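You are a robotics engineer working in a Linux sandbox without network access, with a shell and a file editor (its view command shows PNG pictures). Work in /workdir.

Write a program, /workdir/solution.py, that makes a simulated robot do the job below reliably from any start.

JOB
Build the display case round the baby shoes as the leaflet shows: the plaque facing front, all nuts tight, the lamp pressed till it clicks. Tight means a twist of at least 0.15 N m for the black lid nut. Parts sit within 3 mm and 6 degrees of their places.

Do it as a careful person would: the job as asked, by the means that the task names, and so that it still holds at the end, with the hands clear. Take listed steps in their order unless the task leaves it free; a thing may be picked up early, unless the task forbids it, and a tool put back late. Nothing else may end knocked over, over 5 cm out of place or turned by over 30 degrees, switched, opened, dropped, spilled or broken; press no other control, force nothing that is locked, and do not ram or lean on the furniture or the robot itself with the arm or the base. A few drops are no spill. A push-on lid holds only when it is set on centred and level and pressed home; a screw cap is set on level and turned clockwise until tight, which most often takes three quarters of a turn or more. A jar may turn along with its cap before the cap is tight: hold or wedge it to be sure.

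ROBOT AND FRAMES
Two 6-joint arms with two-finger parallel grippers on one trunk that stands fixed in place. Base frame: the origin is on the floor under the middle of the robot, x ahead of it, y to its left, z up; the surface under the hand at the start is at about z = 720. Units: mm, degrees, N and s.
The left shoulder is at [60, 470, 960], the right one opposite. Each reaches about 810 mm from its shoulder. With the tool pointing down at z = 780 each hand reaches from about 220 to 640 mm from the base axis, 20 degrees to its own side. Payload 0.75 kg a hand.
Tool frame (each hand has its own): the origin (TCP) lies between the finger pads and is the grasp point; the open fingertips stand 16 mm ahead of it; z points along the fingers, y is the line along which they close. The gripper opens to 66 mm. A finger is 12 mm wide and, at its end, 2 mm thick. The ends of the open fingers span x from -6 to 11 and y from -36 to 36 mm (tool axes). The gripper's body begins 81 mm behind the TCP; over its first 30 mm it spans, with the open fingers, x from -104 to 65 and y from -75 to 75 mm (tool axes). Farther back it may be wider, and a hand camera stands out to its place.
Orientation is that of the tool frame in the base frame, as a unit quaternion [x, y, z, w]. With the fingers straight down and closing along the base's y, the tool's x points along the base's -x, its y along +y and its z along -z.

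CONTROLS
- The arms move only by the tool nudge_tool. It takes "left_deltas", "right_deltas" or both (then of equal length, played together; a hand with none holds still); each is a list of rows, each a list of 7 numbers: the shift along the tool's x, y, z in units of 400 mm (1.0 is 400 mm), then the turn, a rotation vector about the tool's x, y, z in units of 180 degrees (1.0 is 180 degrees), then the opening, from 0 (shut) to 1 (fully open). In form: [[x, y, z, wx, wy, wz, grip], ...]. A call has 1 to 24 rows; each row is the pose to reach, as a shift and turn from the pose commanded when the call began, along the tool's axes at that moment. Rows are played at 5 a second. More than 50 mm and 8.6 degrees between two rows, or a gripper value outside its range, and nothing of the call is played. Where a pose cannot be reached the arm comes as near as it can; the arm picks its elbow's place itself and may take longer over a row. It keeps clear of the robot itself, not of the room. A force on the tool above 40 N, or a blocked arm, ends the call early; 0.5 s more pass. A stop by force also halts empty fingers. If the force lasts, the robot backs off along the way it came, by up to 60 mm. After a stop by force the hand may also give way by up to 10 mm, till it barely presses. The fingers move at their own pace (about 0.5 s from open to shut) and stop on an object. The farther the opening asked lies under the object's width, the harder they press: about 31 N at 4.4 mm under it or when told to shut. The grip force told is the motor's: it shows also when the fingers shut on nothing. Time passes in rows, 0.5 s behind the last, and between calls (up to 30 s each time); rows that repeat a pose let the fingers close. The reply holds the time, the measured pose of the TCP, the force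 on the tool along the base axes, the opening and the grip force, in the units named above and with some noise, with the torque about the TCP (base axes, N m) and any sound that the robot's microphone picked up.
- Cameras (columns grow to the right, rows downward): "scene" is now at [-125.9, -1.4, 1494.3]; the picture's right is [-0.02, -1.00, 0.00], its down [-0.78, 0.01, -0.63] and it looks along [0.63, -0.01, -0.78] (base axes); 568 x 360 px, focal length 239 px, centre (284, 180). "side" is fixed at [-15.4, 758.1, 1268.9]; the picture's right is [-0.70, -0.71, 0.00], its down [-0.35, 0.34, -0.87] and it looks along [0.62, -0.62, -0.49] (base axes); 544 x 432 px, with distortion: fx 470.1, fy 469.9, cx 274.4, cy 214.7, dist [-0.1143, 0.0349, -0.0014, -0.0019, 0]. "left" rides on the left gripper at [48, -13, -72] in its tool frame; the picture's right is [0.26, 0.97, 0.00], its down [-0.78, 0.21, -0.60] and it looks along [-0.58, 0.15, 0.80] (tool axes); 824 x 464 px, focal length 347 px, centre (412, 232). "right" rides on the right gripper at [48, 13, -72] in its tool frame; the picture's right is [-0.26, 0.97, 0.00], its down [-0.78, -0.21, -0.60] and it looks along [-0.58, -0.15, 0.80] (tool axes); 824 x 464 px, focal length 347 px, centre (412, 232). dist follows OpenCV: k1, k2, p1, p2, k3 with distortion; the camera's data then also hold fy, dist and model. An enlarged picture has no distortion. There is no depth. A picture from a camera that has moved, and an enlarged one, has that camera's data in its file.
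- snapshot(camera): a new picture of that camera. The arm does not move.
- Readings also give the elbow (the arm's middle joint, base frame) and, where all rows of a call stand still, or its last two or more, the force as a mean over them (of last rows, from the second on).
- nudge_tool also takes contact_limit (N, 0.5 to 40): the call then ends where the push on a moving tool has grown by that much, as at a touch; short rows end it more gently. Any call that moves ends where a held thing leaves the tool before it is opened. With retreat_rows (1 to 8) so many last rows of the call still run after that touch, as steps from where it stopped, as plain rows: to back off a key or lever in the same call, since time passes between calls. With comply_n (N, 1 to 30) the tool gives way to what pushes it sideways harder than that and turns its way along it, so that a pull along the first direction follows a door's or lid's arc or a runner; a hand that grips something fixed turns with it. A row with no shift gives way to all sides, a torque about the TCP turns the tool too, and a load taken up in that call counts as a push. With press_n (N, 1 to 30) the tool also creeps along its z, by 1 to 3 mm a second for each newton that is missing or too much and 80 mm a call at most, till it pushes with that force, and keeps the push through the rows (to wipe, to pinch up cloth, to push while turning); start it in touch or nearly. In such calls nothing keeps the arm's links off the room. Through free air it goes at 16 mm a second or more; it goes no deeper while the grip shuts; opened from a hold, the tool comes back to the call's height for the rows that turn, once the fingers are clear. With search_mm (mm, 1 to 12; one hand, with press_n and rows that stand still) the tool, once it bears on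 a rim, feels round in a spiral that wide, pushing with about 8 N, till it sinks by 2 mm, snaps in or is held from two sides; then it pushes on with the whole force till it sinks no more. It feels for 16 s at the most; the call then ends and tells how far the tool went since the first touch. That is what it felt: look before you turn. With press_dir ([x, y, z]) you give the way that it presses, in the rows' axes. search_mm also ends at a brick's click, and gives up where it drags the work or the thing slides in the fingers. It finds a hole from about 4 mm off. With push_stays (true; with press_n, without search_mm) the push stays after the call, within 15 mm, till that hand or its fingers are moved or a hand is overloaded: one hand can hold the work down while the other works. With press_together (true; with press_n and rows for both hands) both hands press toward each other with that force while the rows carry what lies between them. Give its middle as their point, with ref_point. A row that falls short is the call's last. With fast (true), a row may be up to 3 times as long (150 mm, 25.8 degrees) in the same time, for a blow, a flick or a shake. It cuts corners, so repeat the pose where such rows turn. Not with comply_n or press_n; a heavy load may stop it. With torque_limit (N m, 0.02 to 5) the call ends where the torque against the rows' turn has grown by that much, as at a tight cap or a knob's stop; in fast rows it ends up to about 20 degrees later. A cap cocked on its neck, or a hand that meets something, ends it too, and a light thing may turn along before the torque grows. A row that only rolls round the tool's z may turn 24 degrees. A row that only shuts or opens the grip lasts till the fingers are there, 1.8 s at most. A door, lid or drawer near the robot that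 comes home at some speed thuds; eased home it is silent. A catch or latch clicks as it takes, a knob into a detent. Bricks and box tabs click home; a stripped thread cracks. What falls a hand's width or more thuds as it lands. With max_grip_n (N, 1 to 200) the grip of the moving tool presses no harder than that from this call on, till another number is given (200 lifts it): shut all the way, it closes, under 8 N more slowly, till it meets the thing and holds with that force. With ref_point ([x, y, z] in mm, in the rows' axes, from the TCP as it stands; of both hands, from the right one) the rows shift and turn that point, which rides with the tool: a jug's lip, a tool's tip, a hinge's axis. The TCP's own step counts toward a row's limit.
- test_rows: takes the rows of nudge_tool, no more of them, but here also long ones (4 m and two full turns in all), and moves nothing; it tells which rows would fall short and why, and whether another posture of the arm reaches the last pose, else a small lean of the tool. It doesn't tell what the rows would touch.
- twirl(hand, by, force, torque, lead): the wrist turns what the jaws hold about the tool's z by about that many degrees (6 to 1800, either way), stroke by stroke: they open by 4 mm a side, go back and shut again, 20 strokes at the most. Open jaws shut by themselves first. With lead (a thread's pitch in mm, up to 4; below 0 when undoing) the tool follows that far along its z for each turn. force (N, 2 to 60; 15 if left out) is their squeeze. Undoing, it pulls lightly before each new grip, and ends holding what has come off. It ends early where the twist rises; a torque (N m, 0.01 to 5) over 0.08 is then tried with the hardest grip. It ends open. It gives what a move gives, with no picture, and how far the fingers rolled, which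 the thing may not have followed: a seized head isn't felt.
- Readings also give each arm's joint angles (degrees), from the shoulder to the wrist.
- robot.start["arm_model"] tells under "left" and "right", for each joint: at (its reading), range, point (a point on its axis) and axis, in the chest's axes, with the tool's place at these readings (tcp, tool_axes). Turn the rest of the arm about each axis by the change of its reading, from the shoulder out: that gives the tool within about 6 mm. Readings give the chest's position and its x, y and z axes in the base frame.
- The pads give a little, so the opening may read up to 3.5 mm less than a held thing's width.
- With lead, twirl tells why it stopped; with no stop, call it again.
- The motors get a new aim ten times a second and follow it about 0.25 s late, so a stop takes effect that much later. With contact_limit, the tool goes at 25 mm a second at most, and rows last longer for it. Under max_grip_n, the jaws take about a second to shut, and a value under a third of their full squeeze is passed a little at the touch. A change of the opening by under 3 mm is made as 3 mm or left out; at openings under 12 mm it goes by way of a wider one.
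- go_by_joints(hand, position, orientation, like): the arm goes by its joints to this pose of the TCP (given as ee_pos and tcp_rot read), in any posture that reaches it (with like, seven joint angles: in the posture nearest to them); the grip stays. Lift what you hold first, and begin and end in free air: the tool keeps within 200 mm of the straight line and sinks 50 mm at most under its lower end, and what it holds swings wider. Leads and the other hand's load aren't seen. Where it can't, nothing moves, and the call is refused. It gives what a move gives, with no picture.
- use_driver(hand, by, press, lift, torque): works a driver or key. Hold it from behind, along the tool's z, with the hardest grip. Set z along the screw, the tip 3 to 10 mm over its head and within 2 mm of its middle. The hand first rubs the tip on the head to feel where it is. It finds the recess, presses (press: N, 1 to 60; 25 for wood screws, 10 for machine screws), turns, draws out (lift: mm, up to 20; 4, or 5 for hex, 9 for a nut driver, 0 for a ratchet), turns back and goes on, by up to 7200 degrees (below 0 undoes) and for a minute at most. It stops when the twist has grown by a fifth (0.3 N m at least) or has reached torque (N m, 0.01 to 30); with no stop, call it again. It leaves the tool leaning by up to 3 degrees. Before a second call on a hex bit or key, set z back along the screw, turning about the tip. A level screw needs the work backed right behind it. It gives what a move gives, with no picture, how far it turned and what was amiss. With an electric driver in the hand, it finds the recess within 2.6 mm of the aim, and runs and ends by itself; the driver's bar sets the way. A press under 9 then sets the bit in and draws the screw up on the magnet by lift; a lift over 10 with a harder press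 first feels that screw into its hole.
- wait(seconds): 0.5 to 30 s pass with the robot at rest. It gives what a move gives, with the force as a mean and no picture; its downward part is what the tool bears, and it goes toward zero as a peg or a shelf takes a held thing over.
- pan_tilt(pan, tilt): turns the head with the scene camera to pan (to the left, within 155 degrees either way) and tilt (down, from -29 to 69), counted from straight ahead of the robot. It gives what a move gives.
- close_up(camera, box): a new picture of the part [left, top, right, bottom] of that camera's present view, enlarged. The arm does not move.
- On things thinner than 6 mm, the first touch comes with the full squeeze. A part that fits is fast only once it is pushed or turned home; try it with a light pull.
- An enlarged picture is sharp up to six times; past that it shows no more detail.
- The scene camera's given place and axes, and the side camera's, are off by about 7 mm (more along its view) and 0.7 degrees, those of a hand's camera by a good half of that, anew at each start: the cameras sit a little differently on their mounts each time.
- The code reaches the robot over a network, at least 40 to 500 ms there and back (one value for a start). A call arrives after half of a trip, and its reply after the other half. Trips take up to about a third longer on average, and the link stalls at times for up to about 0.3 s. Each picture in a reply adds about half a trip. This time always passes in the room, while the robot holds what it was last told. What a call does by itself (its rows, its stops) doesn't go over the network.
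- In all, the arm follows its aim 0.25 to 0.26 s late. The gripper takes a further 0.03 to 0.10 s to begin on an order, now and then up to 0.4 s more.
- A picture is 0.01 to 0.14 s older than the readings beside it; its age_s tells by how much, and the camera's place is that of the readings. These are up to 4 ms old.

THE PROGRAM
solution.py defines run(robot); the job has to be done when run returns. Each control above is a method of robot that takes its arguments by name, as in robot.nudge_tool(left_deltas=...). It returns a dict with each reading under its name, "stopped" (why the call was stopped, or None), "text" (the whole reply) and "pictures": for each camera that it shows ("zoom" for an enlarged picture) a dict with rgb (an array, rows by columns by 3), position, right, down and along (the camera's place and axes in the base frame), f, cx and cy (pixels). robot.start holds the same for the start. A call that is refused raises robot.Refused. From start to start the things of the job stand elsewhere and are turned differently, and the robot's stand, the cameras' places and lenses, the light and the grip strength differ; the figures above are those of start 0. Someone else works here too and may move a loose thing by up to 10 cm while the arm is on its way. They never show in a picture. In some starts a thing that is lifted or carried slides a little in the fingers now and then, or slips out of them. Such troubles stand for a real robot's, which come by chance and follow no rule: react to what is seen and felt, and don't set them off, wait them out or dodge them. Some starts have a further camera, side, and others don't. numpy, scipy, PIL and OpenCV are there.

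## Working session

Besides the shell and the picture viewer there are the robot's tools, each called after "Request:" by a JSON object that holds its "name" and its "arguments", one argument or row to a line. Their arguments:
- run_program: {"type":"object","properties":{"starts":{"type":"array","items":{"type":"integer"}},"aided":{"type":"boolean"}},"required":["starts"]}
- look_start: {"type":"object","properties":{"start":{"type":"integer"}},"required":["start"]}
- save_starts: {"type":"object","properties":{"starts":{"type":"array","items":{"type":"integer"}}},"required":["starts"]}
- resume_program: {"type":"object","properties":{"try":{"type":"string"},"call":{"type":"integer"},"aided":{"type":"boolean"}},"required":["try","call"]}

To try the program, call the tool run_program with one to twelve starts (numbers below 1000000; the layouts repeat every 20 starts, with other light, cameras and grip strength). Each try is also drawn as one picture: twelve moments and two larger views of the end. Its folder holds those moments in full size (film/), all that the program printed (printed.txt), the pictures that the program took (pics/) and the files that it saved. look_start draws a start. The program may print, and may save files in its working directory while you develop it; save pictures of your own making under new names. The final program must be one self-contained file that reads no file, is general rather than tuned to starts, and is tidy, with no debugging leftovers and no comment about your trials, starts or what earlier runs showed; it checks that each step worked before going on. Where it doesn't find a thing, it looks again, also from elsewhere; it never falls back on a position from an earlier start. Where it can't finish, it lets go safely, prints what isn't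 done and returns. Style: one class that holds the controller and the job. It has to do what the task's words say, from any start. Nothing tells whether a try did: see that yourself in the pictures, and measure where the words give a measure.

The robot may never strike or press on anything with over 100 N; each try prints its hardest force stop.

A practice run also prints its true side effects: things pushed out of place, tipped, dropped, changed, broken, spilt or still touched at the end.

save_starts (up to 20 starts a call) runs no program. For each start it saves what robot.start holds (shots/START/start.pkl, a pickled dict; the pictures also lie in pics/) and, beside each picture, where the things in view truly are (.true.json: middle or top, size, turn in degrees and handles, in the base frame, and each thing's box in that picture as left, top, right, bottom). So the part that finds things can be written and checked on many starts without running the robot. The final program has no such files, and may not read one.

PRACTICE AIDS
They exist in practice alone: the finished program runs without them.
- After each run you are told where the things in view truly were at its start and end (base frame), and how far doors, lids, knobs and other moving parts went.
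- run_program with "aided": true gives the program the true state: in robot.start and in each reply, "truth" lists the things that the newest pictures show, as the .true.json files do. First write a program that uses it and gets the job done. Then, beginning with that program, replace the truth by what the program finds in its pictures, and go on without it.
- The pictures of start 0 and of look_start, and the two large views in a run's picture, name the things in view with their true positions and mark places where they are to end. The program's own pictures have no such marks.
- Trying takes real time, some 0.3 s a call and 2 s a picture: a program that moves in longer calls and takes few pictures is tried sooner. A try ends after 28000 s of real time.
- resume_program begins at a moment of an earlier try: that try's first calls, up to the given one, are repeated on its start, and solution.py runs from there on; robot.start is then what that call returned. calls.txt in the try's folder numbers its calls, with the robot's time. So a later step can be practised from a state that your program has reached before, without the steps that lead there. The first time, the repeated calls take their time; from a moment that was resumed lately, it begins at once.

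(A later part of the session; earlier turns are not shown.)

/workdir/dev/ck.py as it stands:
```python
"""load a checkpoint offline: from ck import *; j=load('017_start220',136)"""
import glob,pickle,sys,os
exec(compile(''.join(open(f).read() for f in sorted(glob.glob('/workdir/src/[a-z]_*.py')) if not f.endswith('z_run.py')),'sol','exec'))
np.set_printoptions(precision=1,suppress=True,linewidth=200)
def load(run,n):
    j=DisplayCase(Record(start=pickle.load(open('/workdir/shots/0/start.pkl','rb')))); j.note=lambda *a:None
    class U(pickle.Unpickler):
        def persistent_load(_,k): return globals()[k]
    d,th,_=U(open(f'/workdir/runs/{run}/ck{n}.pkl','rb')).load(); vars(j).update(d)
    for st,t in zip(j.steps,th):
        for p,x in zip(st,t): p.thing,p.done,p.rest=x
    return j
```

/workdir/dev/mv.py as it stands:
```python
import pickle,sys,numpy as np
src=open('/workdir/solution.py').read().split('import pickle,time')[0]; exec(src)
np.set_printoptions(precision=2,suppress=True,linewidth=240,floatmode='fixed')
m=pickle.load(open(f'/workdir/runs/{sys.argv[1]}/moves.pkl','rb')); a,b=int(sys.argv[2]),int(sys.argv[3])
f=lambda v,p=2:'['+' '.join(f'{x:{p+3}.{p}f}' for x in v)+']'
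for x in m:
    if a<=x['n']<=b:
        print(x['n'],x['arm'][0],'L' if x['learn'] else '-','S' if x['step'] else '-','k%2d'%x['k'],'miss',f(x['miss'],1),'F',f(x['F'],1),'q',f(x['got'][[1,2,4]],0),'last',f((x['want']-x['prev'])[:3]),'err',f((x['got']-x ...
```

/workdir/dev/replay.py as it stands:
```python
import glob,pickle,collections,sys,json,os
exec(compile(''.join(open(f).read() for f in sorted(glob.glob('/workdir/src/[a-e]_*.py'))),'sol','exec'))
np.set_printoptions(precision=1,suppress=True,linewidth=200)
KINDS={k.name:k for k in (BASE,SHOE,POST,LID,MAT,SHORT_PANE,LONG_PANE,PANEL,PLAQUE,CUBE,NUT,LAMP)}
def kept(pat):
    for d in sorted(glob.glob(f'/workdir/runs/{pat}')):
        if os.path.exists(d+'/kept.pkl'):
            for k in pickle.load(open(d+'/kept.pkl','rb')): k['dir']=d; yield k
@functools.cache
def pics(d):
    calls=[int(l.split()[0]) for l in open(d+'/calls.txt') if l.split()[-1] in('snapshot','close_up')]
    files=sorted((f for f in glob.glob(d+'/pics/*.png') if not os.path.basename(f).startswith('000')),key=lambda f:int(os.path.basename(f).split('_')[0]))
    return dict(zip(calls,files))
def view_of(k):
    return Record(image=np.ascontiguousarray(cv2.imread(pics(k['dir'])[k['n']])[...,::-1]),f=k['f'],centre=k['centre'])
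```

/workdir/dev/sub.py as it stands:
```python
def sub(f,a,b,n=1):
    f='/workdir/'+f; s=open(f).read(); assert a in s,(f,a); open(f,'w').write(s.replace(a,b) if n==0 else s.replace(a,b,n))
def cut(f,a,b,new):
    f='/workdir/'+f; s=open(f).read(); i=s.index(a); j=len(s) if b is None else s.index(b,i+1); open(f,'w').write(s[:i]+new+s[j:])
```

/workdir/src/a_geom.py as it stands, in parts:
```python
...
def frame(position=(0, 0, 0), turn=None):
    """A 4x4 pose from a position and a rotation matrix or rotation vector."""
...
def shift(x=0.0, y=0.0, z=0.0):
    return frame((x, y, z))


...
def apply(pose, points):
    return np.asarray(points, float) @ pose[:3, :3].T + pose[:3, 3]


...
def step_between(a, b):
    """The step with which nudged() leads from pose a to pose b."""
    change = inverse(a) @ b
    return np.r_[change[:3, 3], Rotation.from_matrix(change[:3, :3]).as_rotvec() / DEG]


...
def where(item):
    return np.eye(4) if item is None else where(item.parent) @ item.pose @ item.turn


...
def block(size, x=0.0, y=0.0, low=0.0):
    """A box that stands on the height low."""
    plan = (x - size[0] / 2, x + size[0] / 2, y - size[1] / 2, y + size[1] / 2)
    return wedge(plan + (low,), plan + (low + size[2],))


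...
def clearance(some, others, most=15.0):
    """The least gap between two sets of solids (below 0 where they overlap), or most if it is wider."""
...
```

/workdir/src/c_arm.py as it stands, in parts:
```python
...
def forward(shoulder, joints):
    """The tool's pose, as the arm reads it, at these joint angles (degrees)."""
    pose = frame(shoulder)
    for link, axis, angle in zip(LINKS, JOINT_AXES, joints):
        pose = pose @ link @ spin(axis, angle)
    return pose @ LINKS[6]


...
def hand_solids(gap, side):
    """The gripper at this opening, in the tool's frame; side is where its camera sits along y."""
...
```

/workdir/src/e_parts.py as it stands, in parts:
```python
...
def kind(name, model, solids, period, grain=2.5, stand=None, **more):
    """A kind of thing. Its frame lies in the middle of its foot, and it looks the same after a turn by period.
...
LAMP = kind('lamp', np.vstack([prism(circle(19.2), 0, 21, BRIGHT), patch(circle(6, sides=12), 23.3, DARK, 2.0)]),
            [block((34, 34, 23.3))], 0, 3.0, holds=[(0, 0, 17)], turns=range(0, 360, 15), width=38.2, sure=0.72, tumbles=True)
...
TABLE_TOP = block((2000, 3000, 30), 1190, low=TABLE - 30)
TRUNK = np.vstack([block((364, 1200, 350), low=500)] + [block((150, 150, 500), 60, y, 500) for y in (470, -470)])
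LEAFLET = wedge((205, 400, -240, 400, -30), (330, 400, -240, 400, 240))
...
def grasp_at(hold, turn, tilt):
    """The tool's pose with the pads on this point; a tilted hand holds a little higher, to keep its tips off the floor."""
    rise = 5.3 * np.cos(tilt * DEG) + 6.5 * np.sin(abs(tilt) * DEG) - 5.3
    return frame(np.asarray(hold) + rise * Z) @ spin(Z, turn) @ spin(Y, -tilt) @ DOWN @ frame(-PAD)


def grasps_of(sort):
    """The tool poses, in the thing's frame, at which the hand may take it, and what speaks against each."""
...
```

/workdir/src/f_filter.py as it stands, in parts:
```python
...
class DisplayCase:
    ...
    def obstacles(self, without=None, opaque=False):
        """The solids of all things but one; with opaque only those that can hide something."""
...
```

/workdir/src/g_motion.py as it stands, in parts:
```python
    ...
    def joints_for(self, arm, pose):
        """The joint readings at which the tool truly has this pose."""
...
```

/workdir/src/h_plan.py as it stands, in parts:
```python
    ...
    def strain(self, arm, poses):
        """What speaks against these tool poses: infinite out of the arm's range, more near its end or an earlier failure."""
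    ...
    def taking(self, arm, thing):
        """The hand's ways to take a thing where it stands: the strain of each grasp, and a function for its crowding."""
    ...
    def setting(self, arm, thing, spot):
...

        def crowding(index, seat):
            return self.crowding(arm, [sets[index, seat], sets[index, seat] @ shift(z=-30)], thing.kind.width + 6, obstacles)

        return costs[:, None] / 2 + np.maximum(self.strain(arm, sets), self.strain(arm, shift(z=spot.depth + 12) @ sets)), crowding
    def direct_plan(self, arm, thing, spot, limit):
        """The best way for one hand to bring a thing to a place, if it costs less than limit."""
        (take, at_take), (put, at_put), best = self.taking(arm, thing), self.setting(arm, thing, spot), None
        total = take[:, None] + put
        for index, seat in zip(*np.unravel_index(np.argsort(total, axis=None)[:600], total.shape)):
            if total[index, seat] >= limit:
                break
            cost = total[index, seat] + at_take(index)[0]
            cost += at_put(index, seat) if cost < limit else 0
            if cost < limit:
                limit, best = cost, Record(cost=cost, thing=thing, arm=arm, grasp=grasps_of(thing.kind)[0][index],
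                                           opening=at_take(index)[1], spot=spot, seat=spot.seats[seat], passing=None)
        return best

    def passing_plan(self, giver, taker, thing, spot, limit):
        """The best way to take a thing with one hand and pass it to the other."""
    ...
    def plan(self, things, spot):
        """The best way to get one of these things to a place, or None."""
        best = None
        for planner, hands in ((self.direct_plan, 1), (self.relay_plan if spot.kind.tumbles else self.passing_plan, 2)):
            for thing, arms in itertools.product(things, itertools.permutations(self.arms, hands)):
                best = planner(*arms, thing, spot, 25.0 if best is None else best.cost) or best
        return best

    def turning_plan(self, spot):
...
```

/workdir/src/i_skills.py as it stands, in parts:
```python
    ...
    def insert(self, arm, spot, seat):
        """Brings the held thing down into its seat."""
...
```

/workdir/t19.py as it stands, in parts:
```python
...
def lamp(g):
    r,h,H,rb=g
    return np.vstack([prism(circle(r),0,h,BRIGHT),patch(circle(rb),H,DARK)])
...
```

```bash
cd /workdir && awk -F'[][ ]' '$2>=180 && $2<=188' runs/017_start203/log.txt | cut -c1-200; awk -F'[][ ]' '$2>=187 && $2<=195' runs/017_start218/log.txt | cut -c1-200; python3 dev/mv.py 020_start221 108 115;  python3 dev/mv.py 020_start243 394 398; python3 dev/mv.py 017_start203 183 188;  python3 dev/mv.py 017_start218 190 195; python3 dev/sheet.py /tmp/a.jpg runs/020_start221 107 112 -c 1 -s 1
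```

```text
[181 t256]      see left base ok m0.68 n73 [-1.4  1.2 -0.3  0.   0.1 -0.2] sd [0.2 0.1 0.6 0.1 0.2 0.1]
[181 t256]      see left post ok m0.88 n118 [ 0.7  0.3 -3.2  0.2  0.3 -0.1] sd [0.3 0.2 0.6 0.1 0.2 0.3]
[183 t258]      see left base ok m0.77 n74 [-0.5 -0.4  0.2 -0.  -0.1  0.1] sd [0.2 0.1 0.7 0.1 0.2 0.1]
[183 t258]      see left post ok m0.89 n116 [-0.   0.  -0.9  0.1  0.2  0.1] sd [0.2 0.2 0.3 0.1 0.1 0.2]
[186 t262]   closed off [ 0.2 -0.3 -0.7  0.   0.   0. ] gap 19.4 force 25.5
[187 t264]    CALL nudge_tool {} stopped stopped in row 5 (left hand): the held thing left the tool; the commanded pose is now the measured one left joints allow a turn about the tool's z of: [40.0, -
[187 t264] SETBACK the post slipped out of the fingers
[187 t243]      see left base ok m0.57 n47 [-0.7  0.7 -0.4 -0.  -0.  -0.2] sd [0.1 0.3 0.6 0.2 0.2 0.1]
[187 t243]      see left post ok m0.89 n121 [ 1.3  0.4 -3.1  0.1  0.2 -0.7] sd [0.2 0.2 0.6 0.1 0.2 0.3]
[189 t245]      see left base ok m0.71 n27 [ 0.1 -0.1  0.   0.  -0.1  0.1] sd [0.2 0.6 0.7 0.2 0.2 0.1]
[189 t245]      see left post ok m0.93 n114 [ 0.2 -0.4 -1.4 -0.6 -0.1  0. ] sd [0.2 0.2 0.4 0.1 0.1 0.2]
[193 t250]   closed off [ 1.3  1.  -1.3 -0.2  0.1 -0.1] gap 19.4 force 24.6
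[194 t252]    CALL nudge_tool {} stopped stopped in row 5 (left hand): the held thing left the tool; the commanded pose is now the measured one left joints allow a turn about the tool's z of: [40.0, -
[194 t252] SETBACK the post slipped out of the fingers
108 r L S k 3 miss [ 0.1 -0.4  0.1] F [-0.8 -0.3  2.3] q [ 19 133  34] last [-0.14  0.52  0.01] err [-0.08  0.12 -0.23  0.23  0.38] lag [ 0.20 -0.52 -0.15] tr [ 0.06  0.01] [ 0.06  0.29]
109 r L S k 2 miss [ 0.6 -0.4 -0.6] F [ 1.3 -0.1  2.1] q [ 20 133  32] last [-0.06  0.27  0.07] err [-0.06  0.24 -0.23 -0.04  0.15] lag [ 0.17 -0.33 -0.47] tr [ 0.10  0.08] [-0.03  0.18]
111 r L S k 5 miss [-0.2  1.0 -0.2] F [-0.4  0.3 -4.0] q [ 13 133  38] last [-0.00 -0.45 -0.05] err [ 0.08 -0.13  0.23  0.09 -0.44] lag [ 0.08  0.69  0.54] tr [ 0.17  0.22] [-0.10  0.04]
114 r - - k 4 miss [-0.2 -1.5 -2.2] F [-0.2  0.0 -3.5] q [ 19 108  65] last [ 0.11 -0.32 -0.41] err [-0.22  0.30  0.07  0.16  0.01] lag [-0.43  1.02  0.51] tr [ 0.06  0.13] [ 0.02  0.07]
394 r L S k 3 miss [ 0.3 -0.1  1.1] F [-5.6 -1.7  2.3] q [ 36  95  53] last [ 0.21  0.44 -0.09] err [-0.10 -0.06 -0.05  0.22  0.20] lag [-0.36 -0.69  0.56] tr [ 0.31  0.02] [ 0.18  0.22]
395 r L S k 3 miss [-0.5 -0.1 -0.6] F [-3.4 -0.8  1.7] q [ 37  94  52] last [ 0.07  0.11 -0.01] err [-0.13  0.16 -0.03  0.32  0.27] lag [-0.45 -0.51  0.21] tr [ 0.29 -0.02] [ 0.16  0.21]
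398 r - - k 4 miss [-0.0  0.0 -1.8] F [ 0.9  1.1 -3.8] q [ 28  92  62] last [-0.26 -0.37 -0.14] err [ 0.09  0.40 -0.41 -0.40  0.38] lag [ 0.18  1.37  0.17] tr [ 0.33  0.08] [ 0.14  0.19]
184 l L S k 3 miss [-0.9 -1.7 -0.8] F [-8.2  8.1  0.6] q [ 56  51  52] last [ 0.08  0.48 -0.50] err [-0.14  0.20 -0.28 -0.16  0.14] lag [-0.32 -0.67  0.36] tr [-0.28 -0.22] [ 0.21  0.22]
185 l L S k 2 miss [-0.1 -0.1 -0.8] F [-8.1  6.6  1.5] q [ 57  50  52] last [ 0.09  0.25 -0.24] err [-0.01  0.19 -0.27 -0.11  0.22] lag [-0.27 -0.56  0.20] tr [-0.22 -0.10] [ 0.05  0.14]
188 l - - k 4 miss [ 0.2  0.7 -5.5] F [ 8.8 -8.1 -1.6] q [ 49  54  58] last [-0.14 -0.60  0.44] err [ 0.04  0.86 -0.72 -0.08  0.61] lag [ 0.28  1.34 -1.08] tr [-0.16  0.01] [-0.11  0.06]
190 l L S k 3 miss [-0.4  0.4  1.5] F [-8.3  7.0  1.3] q [ 55  53  48] last [ 0.14  0.50 -0.45] err [ 0.15 -0.55  0.75 -0.42 -0.58] lag [-0.20 -1.10  1.12] tr [ 0.39  0.09] [-0.03 -0.23]
191 l L S k 3 miss [-0.3 -1.6 -0.1] F [-7.0  6.9  1.0] q [ 57  51  48] last [ 0.01  0.24 -0.27] err [-0.06  0.13 -0.24 -0.25 -0.02] lag [-0.14 -0.76  0.57] tr [ 0.23 -0.24] [ 0.41 -0.02]
192 l L S k 1 miss [-0.8  0.6 -2.1] F [ 7.3 -6.6 -2.8] q [ 57  51  48] last [ 0.06 -0.13  0.24] err [-0.05  0.08  0.24  0.18 -0.05] lag [-0.34  0.99 -0.28] tr [ 0.26 -0.16] [ 0.25 -0.09]
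195 l - - k 4 miss [-0.3 -0.8 -3.5] F [ 8.4 -9.5 -2.1] q [ 48  54  55] last [-0.15 -0.59  0.43] err [-0.03  0.71 -0.82 -0.31  0.62] lag [ 0.20  1.67 -1.21] tr [ 0.31 -0.14] [ 0.32  0.05]
```

View /tmp/a.jpg

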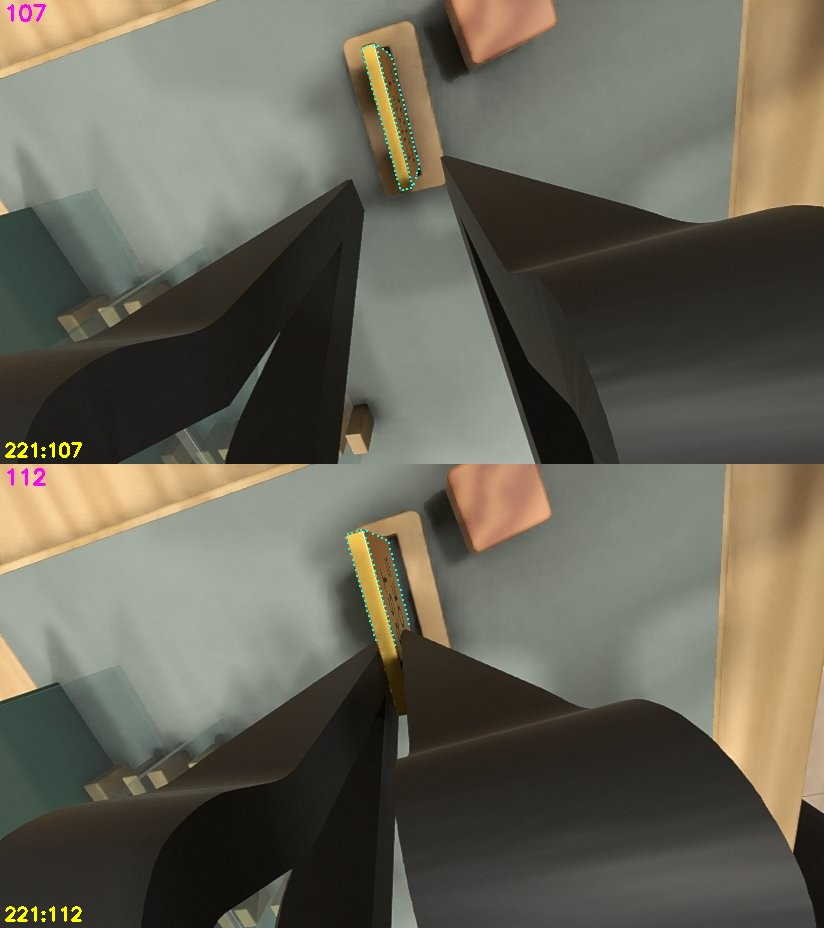

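```bash
cd /workdir && cat dev/sub.py && python3 - <<'E'
import sys; sys.path.insert(0,'dev')
from sub import *
sub('src/e_parts.py',"TRUNK = np.vstack([block((364, 1200, 350), low=500)]","TRUNK = np.vstack([block((336, 1200, 333), low=500)]")
cut('src/h_plan.py',"        total = take[:, None] + put\n","        return best\n\n    def passing_plan","""        least = take + put.min(1)
        for index in np.argsort(least):
            if least[index] >= limit:
                break
            for seat in np.argsort(put[index]):
                cost = take[index] + at_take(index)[0] + put[index, seat]
                if cost >= limit:
                    break
                cost += at_put(index, seat)
                if cost < limit:
                    limit, best = cost, Record(cost=cost, thing=thing, arm=arm, grasp=grasps_of(thing.kind)[0][index],
                                               opening=at_take(index)[1], spot=spot, seat=spot.seats[seat], passing=None)
""")
sub('src/h_plan.py',"""        def crowding(index, seat):
            return self.crowding(arm, [sets[index, seat], sets[index, seat] @ shift(z=-30)], thing.kind.width + 6, obstacles)
""","""        known = {}

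        def crowding(index, seat):
            pose = sets[index, seat]
            key = tuple(pose.round(2).ravel())
            if key not in known:
                known[key] = self.crowding(arm, [pose, pose @ shift(z=-30)], thing.kind.width + 6, obstacles)
            return known[key]
""")
sub('src/h_plan.py',"""        best = None
        for planner, hands in ((self.direct_plan, 1), (self.relay_plan if spot.kind.tumbles else self.passing_plan, 2)):
            for thing, arms in itertools.product(things, itertools.permutations(self.arms, hands)):
                best = planner(*arms, thing, spot, 25.0 if best is None else best.cost) or best
        return best
""","""        ways, best = [(self.direct_plan, [arm]) for arm in self.arms], None
        ways += [(self.relay_plan if spot.kind.tumbles else self.passing_plan, arms) for arms in itertools.permutations(self.arms)]
        ways += [(self.relay_plan, [arm, arm]) for arm in self.arms if spot.kind.tumbles]
        for (planner, arms), thing in itertools.product(ways, things):
            best = planner(*arms, thing, spot, 25.0 if best is None else best.cost) or best
        return best
""")
E
sed -n 38,85p src/h_plan.py; for r in 221 229 237; do ls runs/020_start$r/ck* | tr '\n' ' '; echo; grep -E "found lamp|PLAN lamp|no lamp" runs/020_start$r/log.txt | head -3; done
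```

```text
def sub(f,a,b,n=1):
    f='/workdir/'+f; s=open(f).read(); assert a in s,(f,a); open(f,'w').write(s.replace(a,b) if n==0 else s.replace(a,b,n))
def cut(f,a,b,new):
    f='/workdir/'+f; s=open(f).read(); i=s.index(a); j=len(s) if b is None else s.index(b,i+1); open(f,'w').write(s[:i]+new+s[j:])

        @functools.cache
        def crowding(index):
            poses = [picks[index], picks[index] @ shift(z=-35)]
            return min((self.crowding(arm, poses, opening, obstacles, own) + cost, opening)
                       for opening, cost in ((min(sort.width + 20, OPEN), 0), (sort.width + 11, 0.7)))

        return costs / 2 + leans + np.maximum(self.strain(arm, picks), self.strain(arm, shift(z=25) @ picks)), crowding

    def setting(self, arm, thing, spot):
        """The same for setting it down at a place, for each grasp and seat."""
        grasps, costs = grasps_of(thing.kind)
        sets, obstacles = (where(self.base) @ spot.seats) @ grasps[:, None], self.obstacles(thing)

        known = {}

        def crowding(index, seat):
            pose = sets[index, seat]
            key = tuple(pose.round(2).ravel())
            if key not in known:
                known[key] = self.crowding(arm, [pose, pose @ shift(z=-30)], thing.kind.width + 6, obstacles)
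            return known[key]

        return costs[:, None] / 2 + np.maximum(self.strain(arm, sets), self.strain(arm, shift(z=spot.depth + 12) @ sets)), crowding

    def direct_plan(self, arm, thing, spot, limit):
        """The best way for one hand to bring a thing to a place, if it costs less than limit."""
        (take, at_take), (put, at_put), best = self.taking(arm, thing), self.setting(arm, thing, spot), None
        least = take + put.min(1)
        for index in np.argsort(least):
            if least[index] >= limit:
                break
            for seat in np.argsort(put[index]):
                cost = take[index] + at_take(index)[0] + put[index, seat]
                if cost >= limit:
                    break
                cost += at_put(index, seat)
                if cost < limit:
                    limit, best = cost, Record(cost=cost, thing=thing, arm=arm, grasp=grasps_of(thing.kind)[0][index],
                                               opening=at_take(index)[1], spot=spot, seat=spot.seats[seat], passing=None)
        return best

    def passing_plan(self, giver, taker, thing, spot, limit):
        """The best way to take a thing with one hand and pass it to the other."""
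        (take, at_take), (put, at_put) = self.taking(giver, thing), self.setting(taker, thing, spot)
        grasps, width = grasps_of(thing.kind)[0], thing.kind.width
        if min(take) + put.min() + 2 >= limit:
            return None
runs/020_start221/ck103.pkl runs/020_start221/ck1115.pkl runs/020_start221/ck1209.pkl runs/020_start221/ck1332.pkl runs/020_start221/ck1515.pkl runs/020_start221/ck30.pkl runs/020_start221/ck528.pkl runs/020_start221/ck554.pkl runs/020_start221/ck591.pkl runs/020_start221/ck628.pkl runs/020_start221/ck666.pkl runs/020_start221/ck704.pkl runs/020_start221/ck770.pkl runs/020_start221/ck78.pkl runs/020_start221/ck837.pkl runs/020_start221/ck904.pkl runs/020_start221/ck970.pkl runs/020_start221/ck997.pkl 
[52 t119] found lamp [-123.5  260.   -22.7] left 0.94 85.22
[1515 t2938] SETBACK no lamp is found within reach
[1527 t2960] found lamp [-128.2  260.4  -23.4] left 0.91 80.49
runs/020_start229/ck1047.pkl runs/020_start229/ck113.pkl runs/020_start229/ck138.pkl runs/020_start229/ck163.pkl runs/020_start229/ck205.pkl runs/020_start229/ck244.pkl runs/020_start229/ck283.pkl runs/020_start229/ck30.pkl runs/020_start229/ck322.pkl runs/020_start229/ck401.pkl runs/020_start229/ck481.pkl runs/020_start229/ck547.pkl runs/020_start229/ck613.pkl runs/020_start229/ck639.pkl runs/020_start229/ck733.pkl runs/020_start229/ck828.pkl runs/020_start229/ck85.pkl runs/020_start229/ck954.pkl 
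[59 t124] found lamp [-117.5  275.2  -20.2] left 0.93 96.3
[1047 t1561] SETBACK no lamp is found within reach
[1059 t1575] found lamp [-127.2  273.7  -22.4] left 0.93 95.32
runs/020_start237/ck1016.pkl runs/020_start237/ck118.pkl runs/020_start237/ck145.pkl runs/020_start237/ck187.pkl runs/020_start237/ck228.pkl runs/020_start237/ck267.pkl runs/020_start237/ck30.pkl runs/020_start237/ck309.pkl runs/020_start237/ck376.pkl runs/020_start237/ck456.pkl runs/020_start237/ck522.pkl runs/020_start237/ck588.pkl runs/020_start237/ck614.pkl runs/020_start237/ck68.pkl runs/020_start237/ck713.pkl runs/020_start237/ck807.pkl runs/020_start237/ck907.pkl runs/020_start237/ck93.pkl 
[40 t69] found lamp [-124.2   98.2  -21.9] right 0.92 85.85
[1016 t1398] SETBACK no lamp is found within reach
[1028 t1414] found lamp [-126.8   97.2  -24.5] left 0.9 64.43
```

```bash
cd /workdir && python3 - <<'E'
import sys; sys.path.insert(0,'dev')
from sub import *
sub('src/h_plan.py',"""self.obstacles(thing)

        known = {}
""","""self.obstacles(thing)
        known = {}
""")
E
cat > /tmp/t1.py <<'E'
import sys,time; sys.path.insert(0,'/workdir/dev')
from ck import *
for run,n in (('020_start221',1515),('020_start229',1047),('020_start237',1016),('020_start237',68)):
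    j=load(run,n); lamp=[t for t in j.things if t.kind is LAMP]
    print(run,n,[where(t)[:3,3] for t in lamp],where(j.base)[:3,3])
    t=time.time(); p=j.plan(lamp,j.steps[-1][0])
    print('  ',p and (p.arm.name,round(p.cost,2),np.degrees(np.arcsin(p.grasp[2,0])).round(),p.spot is j.steps[-1][0],p.seat[:3,3]),round(time.time()-t,1))
    for arm in j.arms:
        take,at=j.taking(arm,lamp[0]); c=np.array([x+at(i)[0] if np.isfinite(x) else np.inf for i,x in enumerate(take)])
        print('    ',arm.name,np.isfinite(take).sum(),np.isfinite(c).sum(),c.min())
E
python3 /tmp/t1.py
```

```text
020_start221 1515 [array([222. , 164.7, 729.6])] [345.3 -96.  751.9]
   ('left', np.float64(3.27), np.float64(-30.0), True, array([ 0. ,  0. , 81.5])) 1.8
     left 445 35 1.1575807149253883
     right 99 0 inf
020_start229 1047 [array([228. , 272.3, 732. ])] [340.4  -6.2 751.9]
   ('left', np.float64(4.18), np.float64(-35.0), True, array([ 0. ,  0. , 81.5])) 2.9
     left 333 21 1.7136373815410093
     right 0 0 inf
020_start237 1016 [array([217.6,  96.6, 730. ])] [341.   -2.3 751.9]
   None 17.7
     left 478 0 inf
     right 276 0 inf
020_start237 68 [array([217.2,  96.3, 730. ])] [341.4  -1.8 751.9]
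   ('right', np.float64(4.16), np.float64(-30.0), True, array([ 0. ,  0. , 81.5])) 5.4
     left 481 0 inf
     right 276 1 3.206905558955836
```

```bash
cd /workdir && cat > /tmp/t1.py <<'E'
import sys,time; sys.path.insert(0,'/workdir/dev')
from ck import *
for run,n in (('020_start237',68),('020_start237',1016)):
    j=load(run,n); lamp=[t for t in j.things if t.kind is LAMP][0]
    print([ (t.kind.name,where(t)[:3,3].round()) for t in j.things if np.linalg.norm(where(t)[:2,3]-where(lamp)[:2,3])<130])
    obs=j.obstacles(lamp)
    for arm in j.arms:
      for turn in (0,15,-15,180,165,195,90):
        for tilt in (-10,0,10):
            pose=frame(where(lamp)[:3,3])@grasp_at((0,0,17),turn,tilt)
            hand=hand_solids(49,-arm.side); s=apply(pose,hand); s2=apply(pose@shift(z=-35),hand)
            rd=forward(arm.shoulder,j.joints_for(arm,pose))
            print(arm.name,turn,tilt,'strain',j.strain(arm,pose).round(1),'fing',round(clearance(s[:4],obs),1),'body',round(clearance(s[4:],obs),1),round(clearance(s2[4:],obs),1),'trunk',round(clearance(s,TRUNK),1),'read',round(clearance(apply(rd,hand),TRUNK),1),step_between(pose,rd))
E
python3 /tmp/t1.py | head -90
```

```text
[('lamp', array([217.,  96., 730.]))]
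left 0 -10 strain 0.1 fing 12.5 body -1.6 15.0 trunk 2.9 read -3.0 [-0.3 -8.1  2.2  1.5 -3.2  3.1]
left 0 0 strain 0.1 fing 12.8 body -8.0 15.0 trunk -8.0 read -11.7 [  2.3 -10.7   0.3   2.4  -2.6   3.3]
left 0 10 strain 0.1 fing 13.3 body -19.5 14.9 trunk -19.5 read -21.4 [  5.6 -12.8  -1.6   3.2  -1.7   3.4]
left 15 -10 strain 0.1 fing 1.1 body -2.1 15.0 trunk 3.2 read -2.2 [ 1.8 -7.6  2.2  2.2 -2.7  3.2]
left 15 0 strain 0.1 fing 2.2 body -8.0 15.0 trunk -8.0 read -10.8 [ 5.  -9.7  0.3  3.  -1.9  3.3]
left 15 10 strain 0.2 fing 1.6 body -19.5 14.9 trunk -19.5 read -20.9 [  8.2 -11.   -1.6   3.5  -1.    3.3]
left -15 -10 strain 0.1 fing 7.4 body -5.5 15.0 trunk 2.0 read -3.7 [-2.4 -8.2  2.   0.7 -3.5  3. ]
left -15 0 strain 0.1 fing 11.6 body -8.0 15.0 trunk -8.0 read -12.3 [ -0.6 -10.9   0.3   1.6  -3.1   3.3]
left -15 10 strain 0.1 fing 1.6 body -19.5 14.9 trunk -19.5 read -21.9 [  2.3 -13.9  -1.4   2.6  -2.3   3.4]
left 180 -10 strain 0.2 fing 6.3 body -1.7 15.0 trunk -1.7 read -5.9 [-6.  13.1 -1.6 -3.2  1.6  3.4]
left 180 0 strain 0.2 fing 13.1 body -8.6 15.0 trunk 12.7 read 6.2 [-2.6 11.   0.3 -2.4  2.6  3.3]
left 180 10 strain 0.2 fing 12.6 body -6.9 8.9 trunk 15.0 read 15.0 [ 0.   8.4  2.2 -1.5  3.2  3.1]
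left 165 -10 strain 0.2 fing -5.0 body -2.6 15.0 trunk -5.0 read -16.0 [-2.7 14.2 -1.4 -2.6  2.3  3.4]
left 165 0 strain 0.2 fing 4.9 body -7.6 15.0 trunk 4.9 read -1.8 [ 0.3 11.2  0.3 -1.6  3.1  3.3]
left 165 10 strain 0.2 fing 11.6 body -3.8 9.4 trunk 12.6 read 8.9 [ 2.2  8.5  2.  -0.7  3.5  3.1]
left 195 -10 strain 0.1 fing -5.0 body -1.7 15.0 trunk -5.0 read -10.0 [-8.6 11.1 -1.6 -3.5  1.   3.3]
left 195 0 strain 0.2 fing 4.9 body 5.0 15.0 trunk 4.9 read -0.4 [-5.3  9.9  0.3 -2.9  1.9  3.3]
left 195 10 strain 0.2 fing 7.9 body 4.9 10.7 trunk 12.6 read 8.5 [-2.1  7.9  2.2 -2.2  2.7  3.2]
left 90 -10 strain 0.2 fing -0.8 body -5.0 15.0 trunk -1.7 read -7.4 [9.9 2.4 0.8 2.4 2.1 3.6]
left 90 0 strain 0.4 fing -0.8 body -6.0 15.0 trunk -0.8 read -7.6 [10.7  2.5  0.3  2.6  2.4  3.3]
left 90 10 strain 0.8 fing -5.9 body -2.6 15.0 trunk -0.8 read -7.4 [11.   2.  -0.1  2.9  2.4  2.9]
right 0 -10 strain inf fing 12.5 body -1.6 15.0 trunk 2.9 read 2.5 [-1.2  8.4  0.3 -2.4 -0.   3.1]
right 0 0 strain 1.4 fing 12.8 body -8.0 15.0 trunk -8.0 read -8.5 [-0.6  8.5  0.6 -2.4  0.1  3.3]
right 0 10 strain 0.9 fing 13.3 body -19.5 14.9 trunk -19.5 read -19.9 [ 0.4  8.4  0.9 -2.2  0.4  3.4]
right 15 -10 strain inf fing 1.1 body -2.1 15.0 trunk 2.0 read 1.5 [-1.2  5.   0.6 -2.3 -0.6  2.9]
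right 15 0 strain 1.4 fing 2.2 body -8.0 15.0 trunk -8.0 read -9.2 [-2.7  8.   0.6 -2.3 -0.5  3.3]
right 15 10 strain 0.6 fing 1.6 body -19.5 14.9 trunk -19.5 read -20.3 [-1.9  8.1  0.9 -2.2 -0.2  3.5]
right -15 -10 strain 1.5 fing 7.4 body -5.5 15.0 trunk 3.2 read 4.3 [ 0.7  8.6  0.3 -2.4  0.5  3.2]
right -15 0 strain 1.4 fing 11.6 body -8.0 15.0 trunk -8.0 read -7.9 [ 1.6  8.4  0.6 -2.3  0.8  3.3]
right -15 10 strain 1.5 fing 1.6 body -19.5 14.9 trunk -19.5 read -19.4 [ 2.6  8.1  0.9 -2.1  1.   3.3]
right 180 -10 strain 0.9 fing 6.3 body -1.7 15.0 trunk -1.7 read -6.1 [-0.2 -8.3  0.9  2.3 -0.3  3.4]
right 180 0 strain 1.3 fing 13.1 body 5.1 15.0 trunk 12.7 read 9.2 [ 0.8 -8.5  0.6  2.4 -0.   3.3]
right 180 10 strain inf fing 12.6 body 5.1 8.9 trunk 15.0 read 15.0 [ 1.5 -8.4  0.4  2.5  0.1  3.1]
right 165 -10 strain 1.5 fing -5.0 body -1.7 15.0 trunk -5.0 read -6.8 [-2.4 -8.   0.9  2.1 -0.9  3.3]
right 165 0 strain 1.4 fing 4.9 body 5.0 15.0 trunk 4.9 read 1.6 [-1.4 -8.3  0.6  2.3 -0.7  3.3]
right 165 10 strain 1.5 fing 11.6 body 1.5 15.0 trunk 12.6 read 9.7 [-0.5 -8.6  0.3  2.4 -0.4  3.2]
right 195 -10 strain 0.6 fing -5.0 body -1.7 15.0 trunk -5.0 read -2.6 [ 2.1 -8.1  0.9  2.3  0.3  3.5]
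right 195 0 strain 1.3 fing 4.9 body -9.6 15.0 trunk 4.9 read 6.8 [ 3.  -8.   0.6  2.3  0.6  3.3]
right 195 10 strain inf fing 7.9 body -7.2 8.8 trunk 12.6 read 14.8 [ 3.3 -7.8  0.4  2.4  0.7  3. ]
right 90 -10 strain inf fing -0.8 body -5.0 15.0 trunk -1.7 read -6.1 [11.9  4.   3.3 -0.1 -2.3  2.9]
right 90 0 strain 1.5 fing -0.8 body -6.0 15.0 trunk -0.8 read -1.7 [-8.3 -0.6  0.6 -0.1 -2.3  3.3]
right 90 10 strain 0.1 fing -5.9 body -2.6 15.0 trunk -0.8 read -1.1 [-8.2 -1.6  0.6  0.2 -2.3  3.6]
[('shoe', array([309.,  23., 749.])), ('post', array([272., 104., 747.])), ('long pane', array([271.,   1., 751.])), ('short pane', array([342., 103., 750.])), ('nut', array([272., 104., 833.])), ('lamp', array([218.,  97., 730.]))]
left 0 -10 strain 0.1 fing -4.2 body -9.2 15.0 trunk 3.0 read -3.1 [ 0.1 -8.4  2.4  1.6 -3.1  3.2]
left 0 0 strain 0.1 fing 8.5 body -8.0 15.0 trunk -8.0 read -11.6 [  2.9 -11.1   0.4   2.5  -2.5   3.4]
left 0 10 strain 0.1 fing 13.6 body -19.5 15.0 trunk -19.5 read -21.2 [  6.4 -13.5  -1.7   3.4  -1.5   3.4]
left 15 -10 strain 0.1 fing -9.0 body -11.3 15.0 trunk 3.3 read -2.2 [ 2.2 -7.7  2.5  2.3 -2.6  3.3]
left 15 0 strain 0.1 fing -5.6 body -8.0 15.0 trunk -8.0 read -10.7 [  5.7 -10.    0.4   3.1  -1.7   3.4]
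left 15 10 strain 0.2 fing 2.0 body -19.5 15.0 trunk -19.5 read -20.7 [  9.2 -11.5  -1.8   3.7  -0.8   3.4]
left -15 -10 strain 0.1 fing -6.2 body -12.8 15.0 trunk 2.0 read -3.7 [-2.  -8.6  2.3  0.8 -3.5  3.1]
left -15 0 strain 0.1 fing 3.4 body -8.0 15.0 trunk -8.0 read -12.2 [ -0.1 -11.4   0.4   1.8  -3.1   3.4]
left -15 10 strain 0.1 fing 2.0 body -19.5 15.0 trunk -19.5 read -21.7 [  2.9 -14.7  -1.6   2.9  -2.2   3.5]
left 180 -10 strain 0.2 fing 6.7 body -6.2 15.0 trunk -1.7 read -6.0 [-6.5 13.8 -1.7 -3.4  1.5  3.4]
left 180 0 strain 0.2 fing 13.0 body -16.7 15.0 trunk 13.1 read 6.5 [-2.8 11.4  0.4 -2.5  2.4  3.4]
left 180 10 strain 0.2 fing 2.7 body -20.0 7.3 trunk 15.0 read 15.0 [-0.   8.6  2.4 -1.6  3.1  3.2]
left 165 -10 strain 0.2 fing -4.7 body -9.8 15.0 trunk -4.7 read -16.0 [-3.  15.  -1.6 -2.9  2.2  3.5]
left 165 0 strain 0.2 fing 5.2 body -16.6 15.0 trunk 5.0 read -1.6 [ 0.2 11.8  0.4 -1.8  3.   3.4]
left 165 10 strain 0.2 fing -3.8 body -19.9 7.6 trunk 12.7 read 9.0 [ 2.2  8.9  2.3 -0.8  3.5  3.1]
left 195 -10 strain 0.1 fing -4.7 body -4.4 15.0 trunk -4.7 read -9.8 [-9.2 11.6 -1.8 -3.7  0.7  3.4]
left 195 0 strain 0.2 fing 1.1 body -8.4 15.0 trunk 5.0 read -0.6 [-5.7 10.2  0.4 -3.1  1.7  3.4]
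left 195 10 strain 0.2 fing -8.1 body -9.7 6.9 trunk 12.7 read 9.0 [-2.2  8.   2.5 -2.3  2.5  3.3]
left 90 -10 strain 0.2 fing -11.0 body -6.5 15.0 trunk -1.7 read -7.1 [10.2  2.7  0.8  2.3  2.3  3.6]
left 90 0 strain 0.4 fing -9.6 body -6.1 15.0 trunk -0.4 read -7.5 [11.3  2.9  0.4  2.5  2.5  3.4]
left 90 10 strain 0.8 fing -10.9 body -4.1 14.5 trunk -0.5 read -7.4 [11.8  2.5 -0.1  2.8  2.6  3. ]
right 0 -10 strain inf fing -4.2 body -9.2 15.0 trunk 3.0 read 2.8 [-2.3  7.2  0.3 -2.3  0.1  3.1]
right 0 0 strain 1.5 fing 8.5 body -8.0 15.0 trunk -8.0 read -8.6 [-1.7  7.   0.7 -2.2  0.2  3.3]
right 0 10 strain 1.0 fing 13.6 body -19.5 15.0 trunk -19.5 read -20.0 [-0.7  6.7  1.2 -2.1  0.4  3.3]
right 15 -10 strain inf fing -9.0 body -11.3 15.0 trunk 2.0 read 1.9 [-2.1  3.5  0.4 -2.2 -0.5  2.9]
right 15 0 strain 1.5 fing -5.6 body -8.0 15.0 trunk -8.0 read -9.2 [-3.5  6.4  0.7 -2.2 -0.4  3.3]
right 15 10 strain 0.6 fing 2.0 body -19.5 15.0 trunk -19.5 read -20.4 [-2.5  6.3  1.1 -2.1 -0.2  3.4]
right -15 -10 strain 1.5 fing -6.2 body -12.8 15.0 trunk 3.3 read 5.0 [-0.6  7.5  0.3 -2.2  0.6  3.3]
right -15 0 strain 1.4 fing 3.4 body -8.0 15.0 trunk -8.0 read -8.0 [ 0.2  7.1  0.7 -2.1  0.8  3.3]
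right -15 10 strain 1.5 fing 2.0 body -19.5 15.0 trunk -19.5 read -19.5 [ 1.1  6.7  1.2 -1.9  1.   3.2]
right 180 -10 strain 0.9 fing 6.7 body -2.3 15.0 trunk -1.7 read -6.3 [ 0.1 -6.8  1.2  2.3 -0.4  3.3]
right 180 0 strain 1.4 fing 13.0 body -8.4 15.0 trunk 13.1 read 10.0 [ 1.1 -7.1  0.7  2.4 -0.2  3.3]
right 180 10 strain inf fing 2.7 body -19.9 7.3 trunk 15.0 read 15.0 [ 1.7 -7.3  0.3  2.5 -0.   3.2]
right 165 -10 strain 1.5 fing -4.7 body -1.7 15.0 trunk -4.7 read -5.9 [-1.7 -6.8  1.2  2.1 -1.   3.2]
right 165 0 strain 1.4 fing 5.2 body -8.4 15.0 trunk 5.0 read 1.5 [-0.8 -7.2  0.7  2.3 -0.8  3.3]
right 165 10 strain 1.5 fing -3.8 body -19.9 14.2 trunk 12.7 read 9.9 [-0.  -7.6  0.2  2.5 -0.6  3.3]
right 195 -10 strain 0.6 fing -4.7 body -8.4 15.0 trunk -4.7 read -2.6 [ 1.9 -6.4  1.1  2.3  0.2  3.4]
right 195 0 strain 1.4 fing 1.1 body -18.9 15.0 trunk 5.0 read 7.0 [ 2.8 -6.5  0.7  2.4  0.4  3.3]
right 195 10 strain inf fing -8.1 body -20.0 6.9 trunk 12.7 read 15.0 [ 3.3 -6.6  0.3  2.5  0.5  3. ]
right 90 -10 strain inf fing -11.0 body -6.5 15.0 trunk -1.7 read -4.7 [12.5  3.   3.4 -0.2 -2.3  2.8]
right 90 0 strain 1.5 fing -9.6 body -6.1 15.0 trunk -0.4 read -0.6 [-7.3 -1.4  0.7 -0.1 -2.3  3.2]
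right 90 10 strain 0.1 fing -10.9 body -4.1 15.0 trunk -0.5 read -1.2 [-7.1 -2.3  0.5  0.2 -2.3  3.6]
```

```bash
cd /workdir && grep -E "found shoe|SETBACK" runs/020_start240/log.txt | head; awk -F'[][ ]' '$2>=70 && $2<=76' runs/020_start240/log.txt | cut -c1-160;  grep -E "found nut|SETBACK the nut" runs/020_start221/log.txt | head -8; awk -F'[][ ]' '$2>=1332 && $2<=1338' runs/020_start221/log.txt | grep -E "nut" | cut -c1-160; timeout 500 python3 dev/thr.py shoe post cube plaque lamp lid
```

```text
[11 t5] found shoe [ -71.7 -235.5  -22.1] scene 0.81 45.74
[11 t5] found shoe [   6.3 -235.7  -22.1] scene 0.8 45.42
[75 t143] SETBACK the shoe is not where it was
[84 t150] found shoe [ -37.8 -200.   -22. ] scene 0.8 44.45
[70 t130]      see left base ok m0.89 n152 [-0.5 -0.2 -0.4  0.1  0.1 -0.1] sd [0.  0.1 0.1 0.1 0.1 0. ]
[70 t130]      see left shoe ok m0.62 n108 [ 0.9 -0.4 -0.5 -0.6 -0.7 -0.3] sd [0.2 0.1 0.1 0.2 0.2 0.1]
[70 t130] released [ 0.2 -0.7 -0.1 -0.8 -0.2  0.4]
[70 t130] PLAN shoe [-32.  26.  -3.] right tilt -50.0 hold [42.   0.  17.1] cost 7.27 pass 
[73 t141]      see right shoe ok m0.75 n34 [-0.1 -0.3 -0.1  0.1 -0.  -0.1] sd [0.4 0.2 0.5 0.4 0.4 0.3]
[75 t143]      see right shoe NO m0.15 n49 [ 1.7  7.5  1.1 -2.5 -0.1 -1. ] sd [0.8 0.2 0.6 0.5 1.2 0.4]
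[75 t143] SETBACK the shoe is not where it was
[11 t6] found nut [-69.6 391.6 -22. ] scene 0.95 36.45
[11 t6] found nut [-69.6 285.7 -22. ] scene 0.93 35.97
[11 t6] found nut [-69.6 338.7 -22. ] scene 0.93 36.08
[11 t6] found nut [-69.6 232.8 -22. ] scene 0.93 35.62
[1338 t2546] SETBACK the nut is not where it was
[1347 t2552] found nut [-37.5 235.9 -22. ] scene 0.93 34.55
[1332 t2534] PLAN nut [-70.  105.   81.5] left tilt 0.0 hold [0.  0.  7.5] cost 2.09  
[1336 t2544]      see left nut ok m0.84 n72 [ 0.6  0.2  0.1 -0.2 -0.5  0.7] sd [0.2 0.1 0.6 0.6 0.6 1. ]
[1338 t2546]      see left nut NO m0.11 n83 [ 1.8 -1.9  1.9  1.2 -1.3  0.1] sd [0.3 0.3 0.6 1.2 1.1 1. ]
[1338 t2546] SETBACK the nut is not where it was
shoe
0 present [0.15 0.61 0.63 0.64 0.68 0.72] absent [0.2  0.23 0.28 0.3  0.31]
1 present [0.21 0.62 0.64 0.65 0.69 0.73] absent [0.23 0.26 0.3  0.32 0.35]
post
0 present [0.01 0.02 0.03 0.05 0.09 0.12] absent [0.13 0.23 0.31 0.35 0.57]
1 present [0.01 0.05 0.06 0.08 0.13 0.3 ] absent [0.16 0.29 0.36 0.4  0.6 ]
cube
0 present [0.52 0.54 0.57 0.59 0.7  0.81] absent [0.   0.09 0.21 0.27 0.27]
1 present [0.61 0.65 0.66 0.68 0.78 0.85] absent [0.   0.16 0.24 0.29 0.3 ]
plaque
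0 present [0.23 0.55 0.58 0.62 0.7  0.8 ] absent [0.   0.   0.23 0.28 0.38]
1 present [0.31 0.59 0.63 0.67 0.76 0.86] absent [0.   0.16 0.26 0.3  0.42]
lamp
0 present [0.13 0.43 0.46 0.52 0.59 0.75] absent [0.15 0.18 0.22 0.3  0.32]
1 present [0.19 0.44 0.46 0.52 0.59 0.75] absent [0.19 0.23 0.32 0.35 0.38]
lid
0 present [0.44 0.49 0.53 0.55 0.6  0.65] absent [0.16 0.2  0.23 0.26 0.28]
1 present [0.5  0.57 0.59 0.61 0.65 0.69] absent [0.21 0.25 0.27 0.31 0.32]
```

```bash
cd /workdir && cat dev/strokes.py; python3 dev/strokes.py '020_start2[2-4][0359]' | cut -c1-230 | head -70; grep -m3 -E "CALL.*torque" runs/020_start240/log.txt | cut -c1-420
```

```text
import re,sys,glob
for d in sum([sorted(glob.glob('/workdir/runs/'+a)) for a in sys.argv[1:]],[]):
    cur=None
    for l in open(d+'/log.txt'):
        if 'TURN' in l:
            if cur: print(cur)
            m=re.search(r'TURN (\w)\w+ tilt (\S+) rows (\d+)',l); cur=f"{d[-3:]} {m[1]}{float(m[2]):4.0f} x{m[3]}: "
        elif ' stroke ' in l:
            m=re.search(r'stroke (\S+) (\S+) z .* gap (\S+) (\[.*?\]) (\[.*?\]) (.*)',l); a,t=float(m[1]),float(m[2]); s=m[6]
            if s!='None' or t>1650: cur+=f" {t:.0f}+{a:.0f}{'T' if 'torque' in s else 'L' if 'left the' in s else '' if s=='None' else '?'}({eval(m[5])[2]:.2f})"
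    if cur: print(cur)
225 r  -0 x20:  1348+126T(-0.28) 1474+22T(-0.26)
225 l  -0 x20:  1497+50T(-0.14) 1548+11T(-0.30)
225 r  -0 x20:  1347+136T(-0.21) 1484+32T(-0.31)
225 l  -0 x20:  1350+119T(-0.23) 1469+13T(-0.18)
229 r  -0 x20:  1349+129T(-0.24) 1478+27T(-0.25)
229 l  -0 x20:  1347+127T(-0.27) 1474+20T(-0.22)
229 r  -0 x20:  1347+131T(-0.27) 1629+36T(-0.15) 1664+34T(-0.17)
229 l  -0 x20:  1348+124T(-0.27) 1472+18T(-0.23)
240 r -40 x11:  1414+71T(-0.15) 1732+82(0.28) 1814+82(0.31) 1896+82(0.27) 1978+83(0.30) 2061+3T(-0.13) 2091+3T(-0.11)
240 l  -5 x20:  1348+149T(-0.12) 1496+5T(-0.13)
240 r -10 x20:  1350+136T(-0.24) 1635+36T(-0.08) 1670+149(0.36) 1820+149(0.35) 1969+150(0.39) 2119+2T(-0.10) 2149+3T(-0.05)
240 l  -0 x20:  1349+138T(-0.16) 1785+34T(-0.13) 1819+149(0.35) 1968+108T(-0.15) 2075+34T(-0.18)
243 r -10 x20:  1350+132T(-0.32) 1481+25T(-0.33)
243 l -10 x20:  1349+141T(-0.34) 1640+8T(-0.15) 1670+7T(-0.19)
243 r  -0 x20:  1496+83T(-0.25) 1579+16T(-0.24)
243 l  -0 x20:  1350+127T(-0.21) 1476+22T(-0.24)
[812 t1248]    CALL nudge_tool {'torque_limit': 0.27} stopped stopped in row 10 (right hand): the torque grew by the amount asked; the commanded pose is now the measured one stopped in row 10 (right hand): the torque grew by the amount asked; the commanded pose is now the measured one
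[858 t1347]    CALL nudge_tool {'torque_limit': 0.19} stopped stopped in row 3 (right hand): the torque grew by the amount asked; the commanded pose is now the measured one stopped in row 3 (right hand): the torque grew by the amount asked; the commanded pose is now the measured one
[869 t1362]    CALL nudge_tool {'torque_limit': 0.19} stopped stopped in row 3 (right hand): the torque grew by the amount asked; the commanded pose is now the measured one stopped in row 3 (right hand): the torque grew by the amount asked; the commanded pose is now the measured one
```

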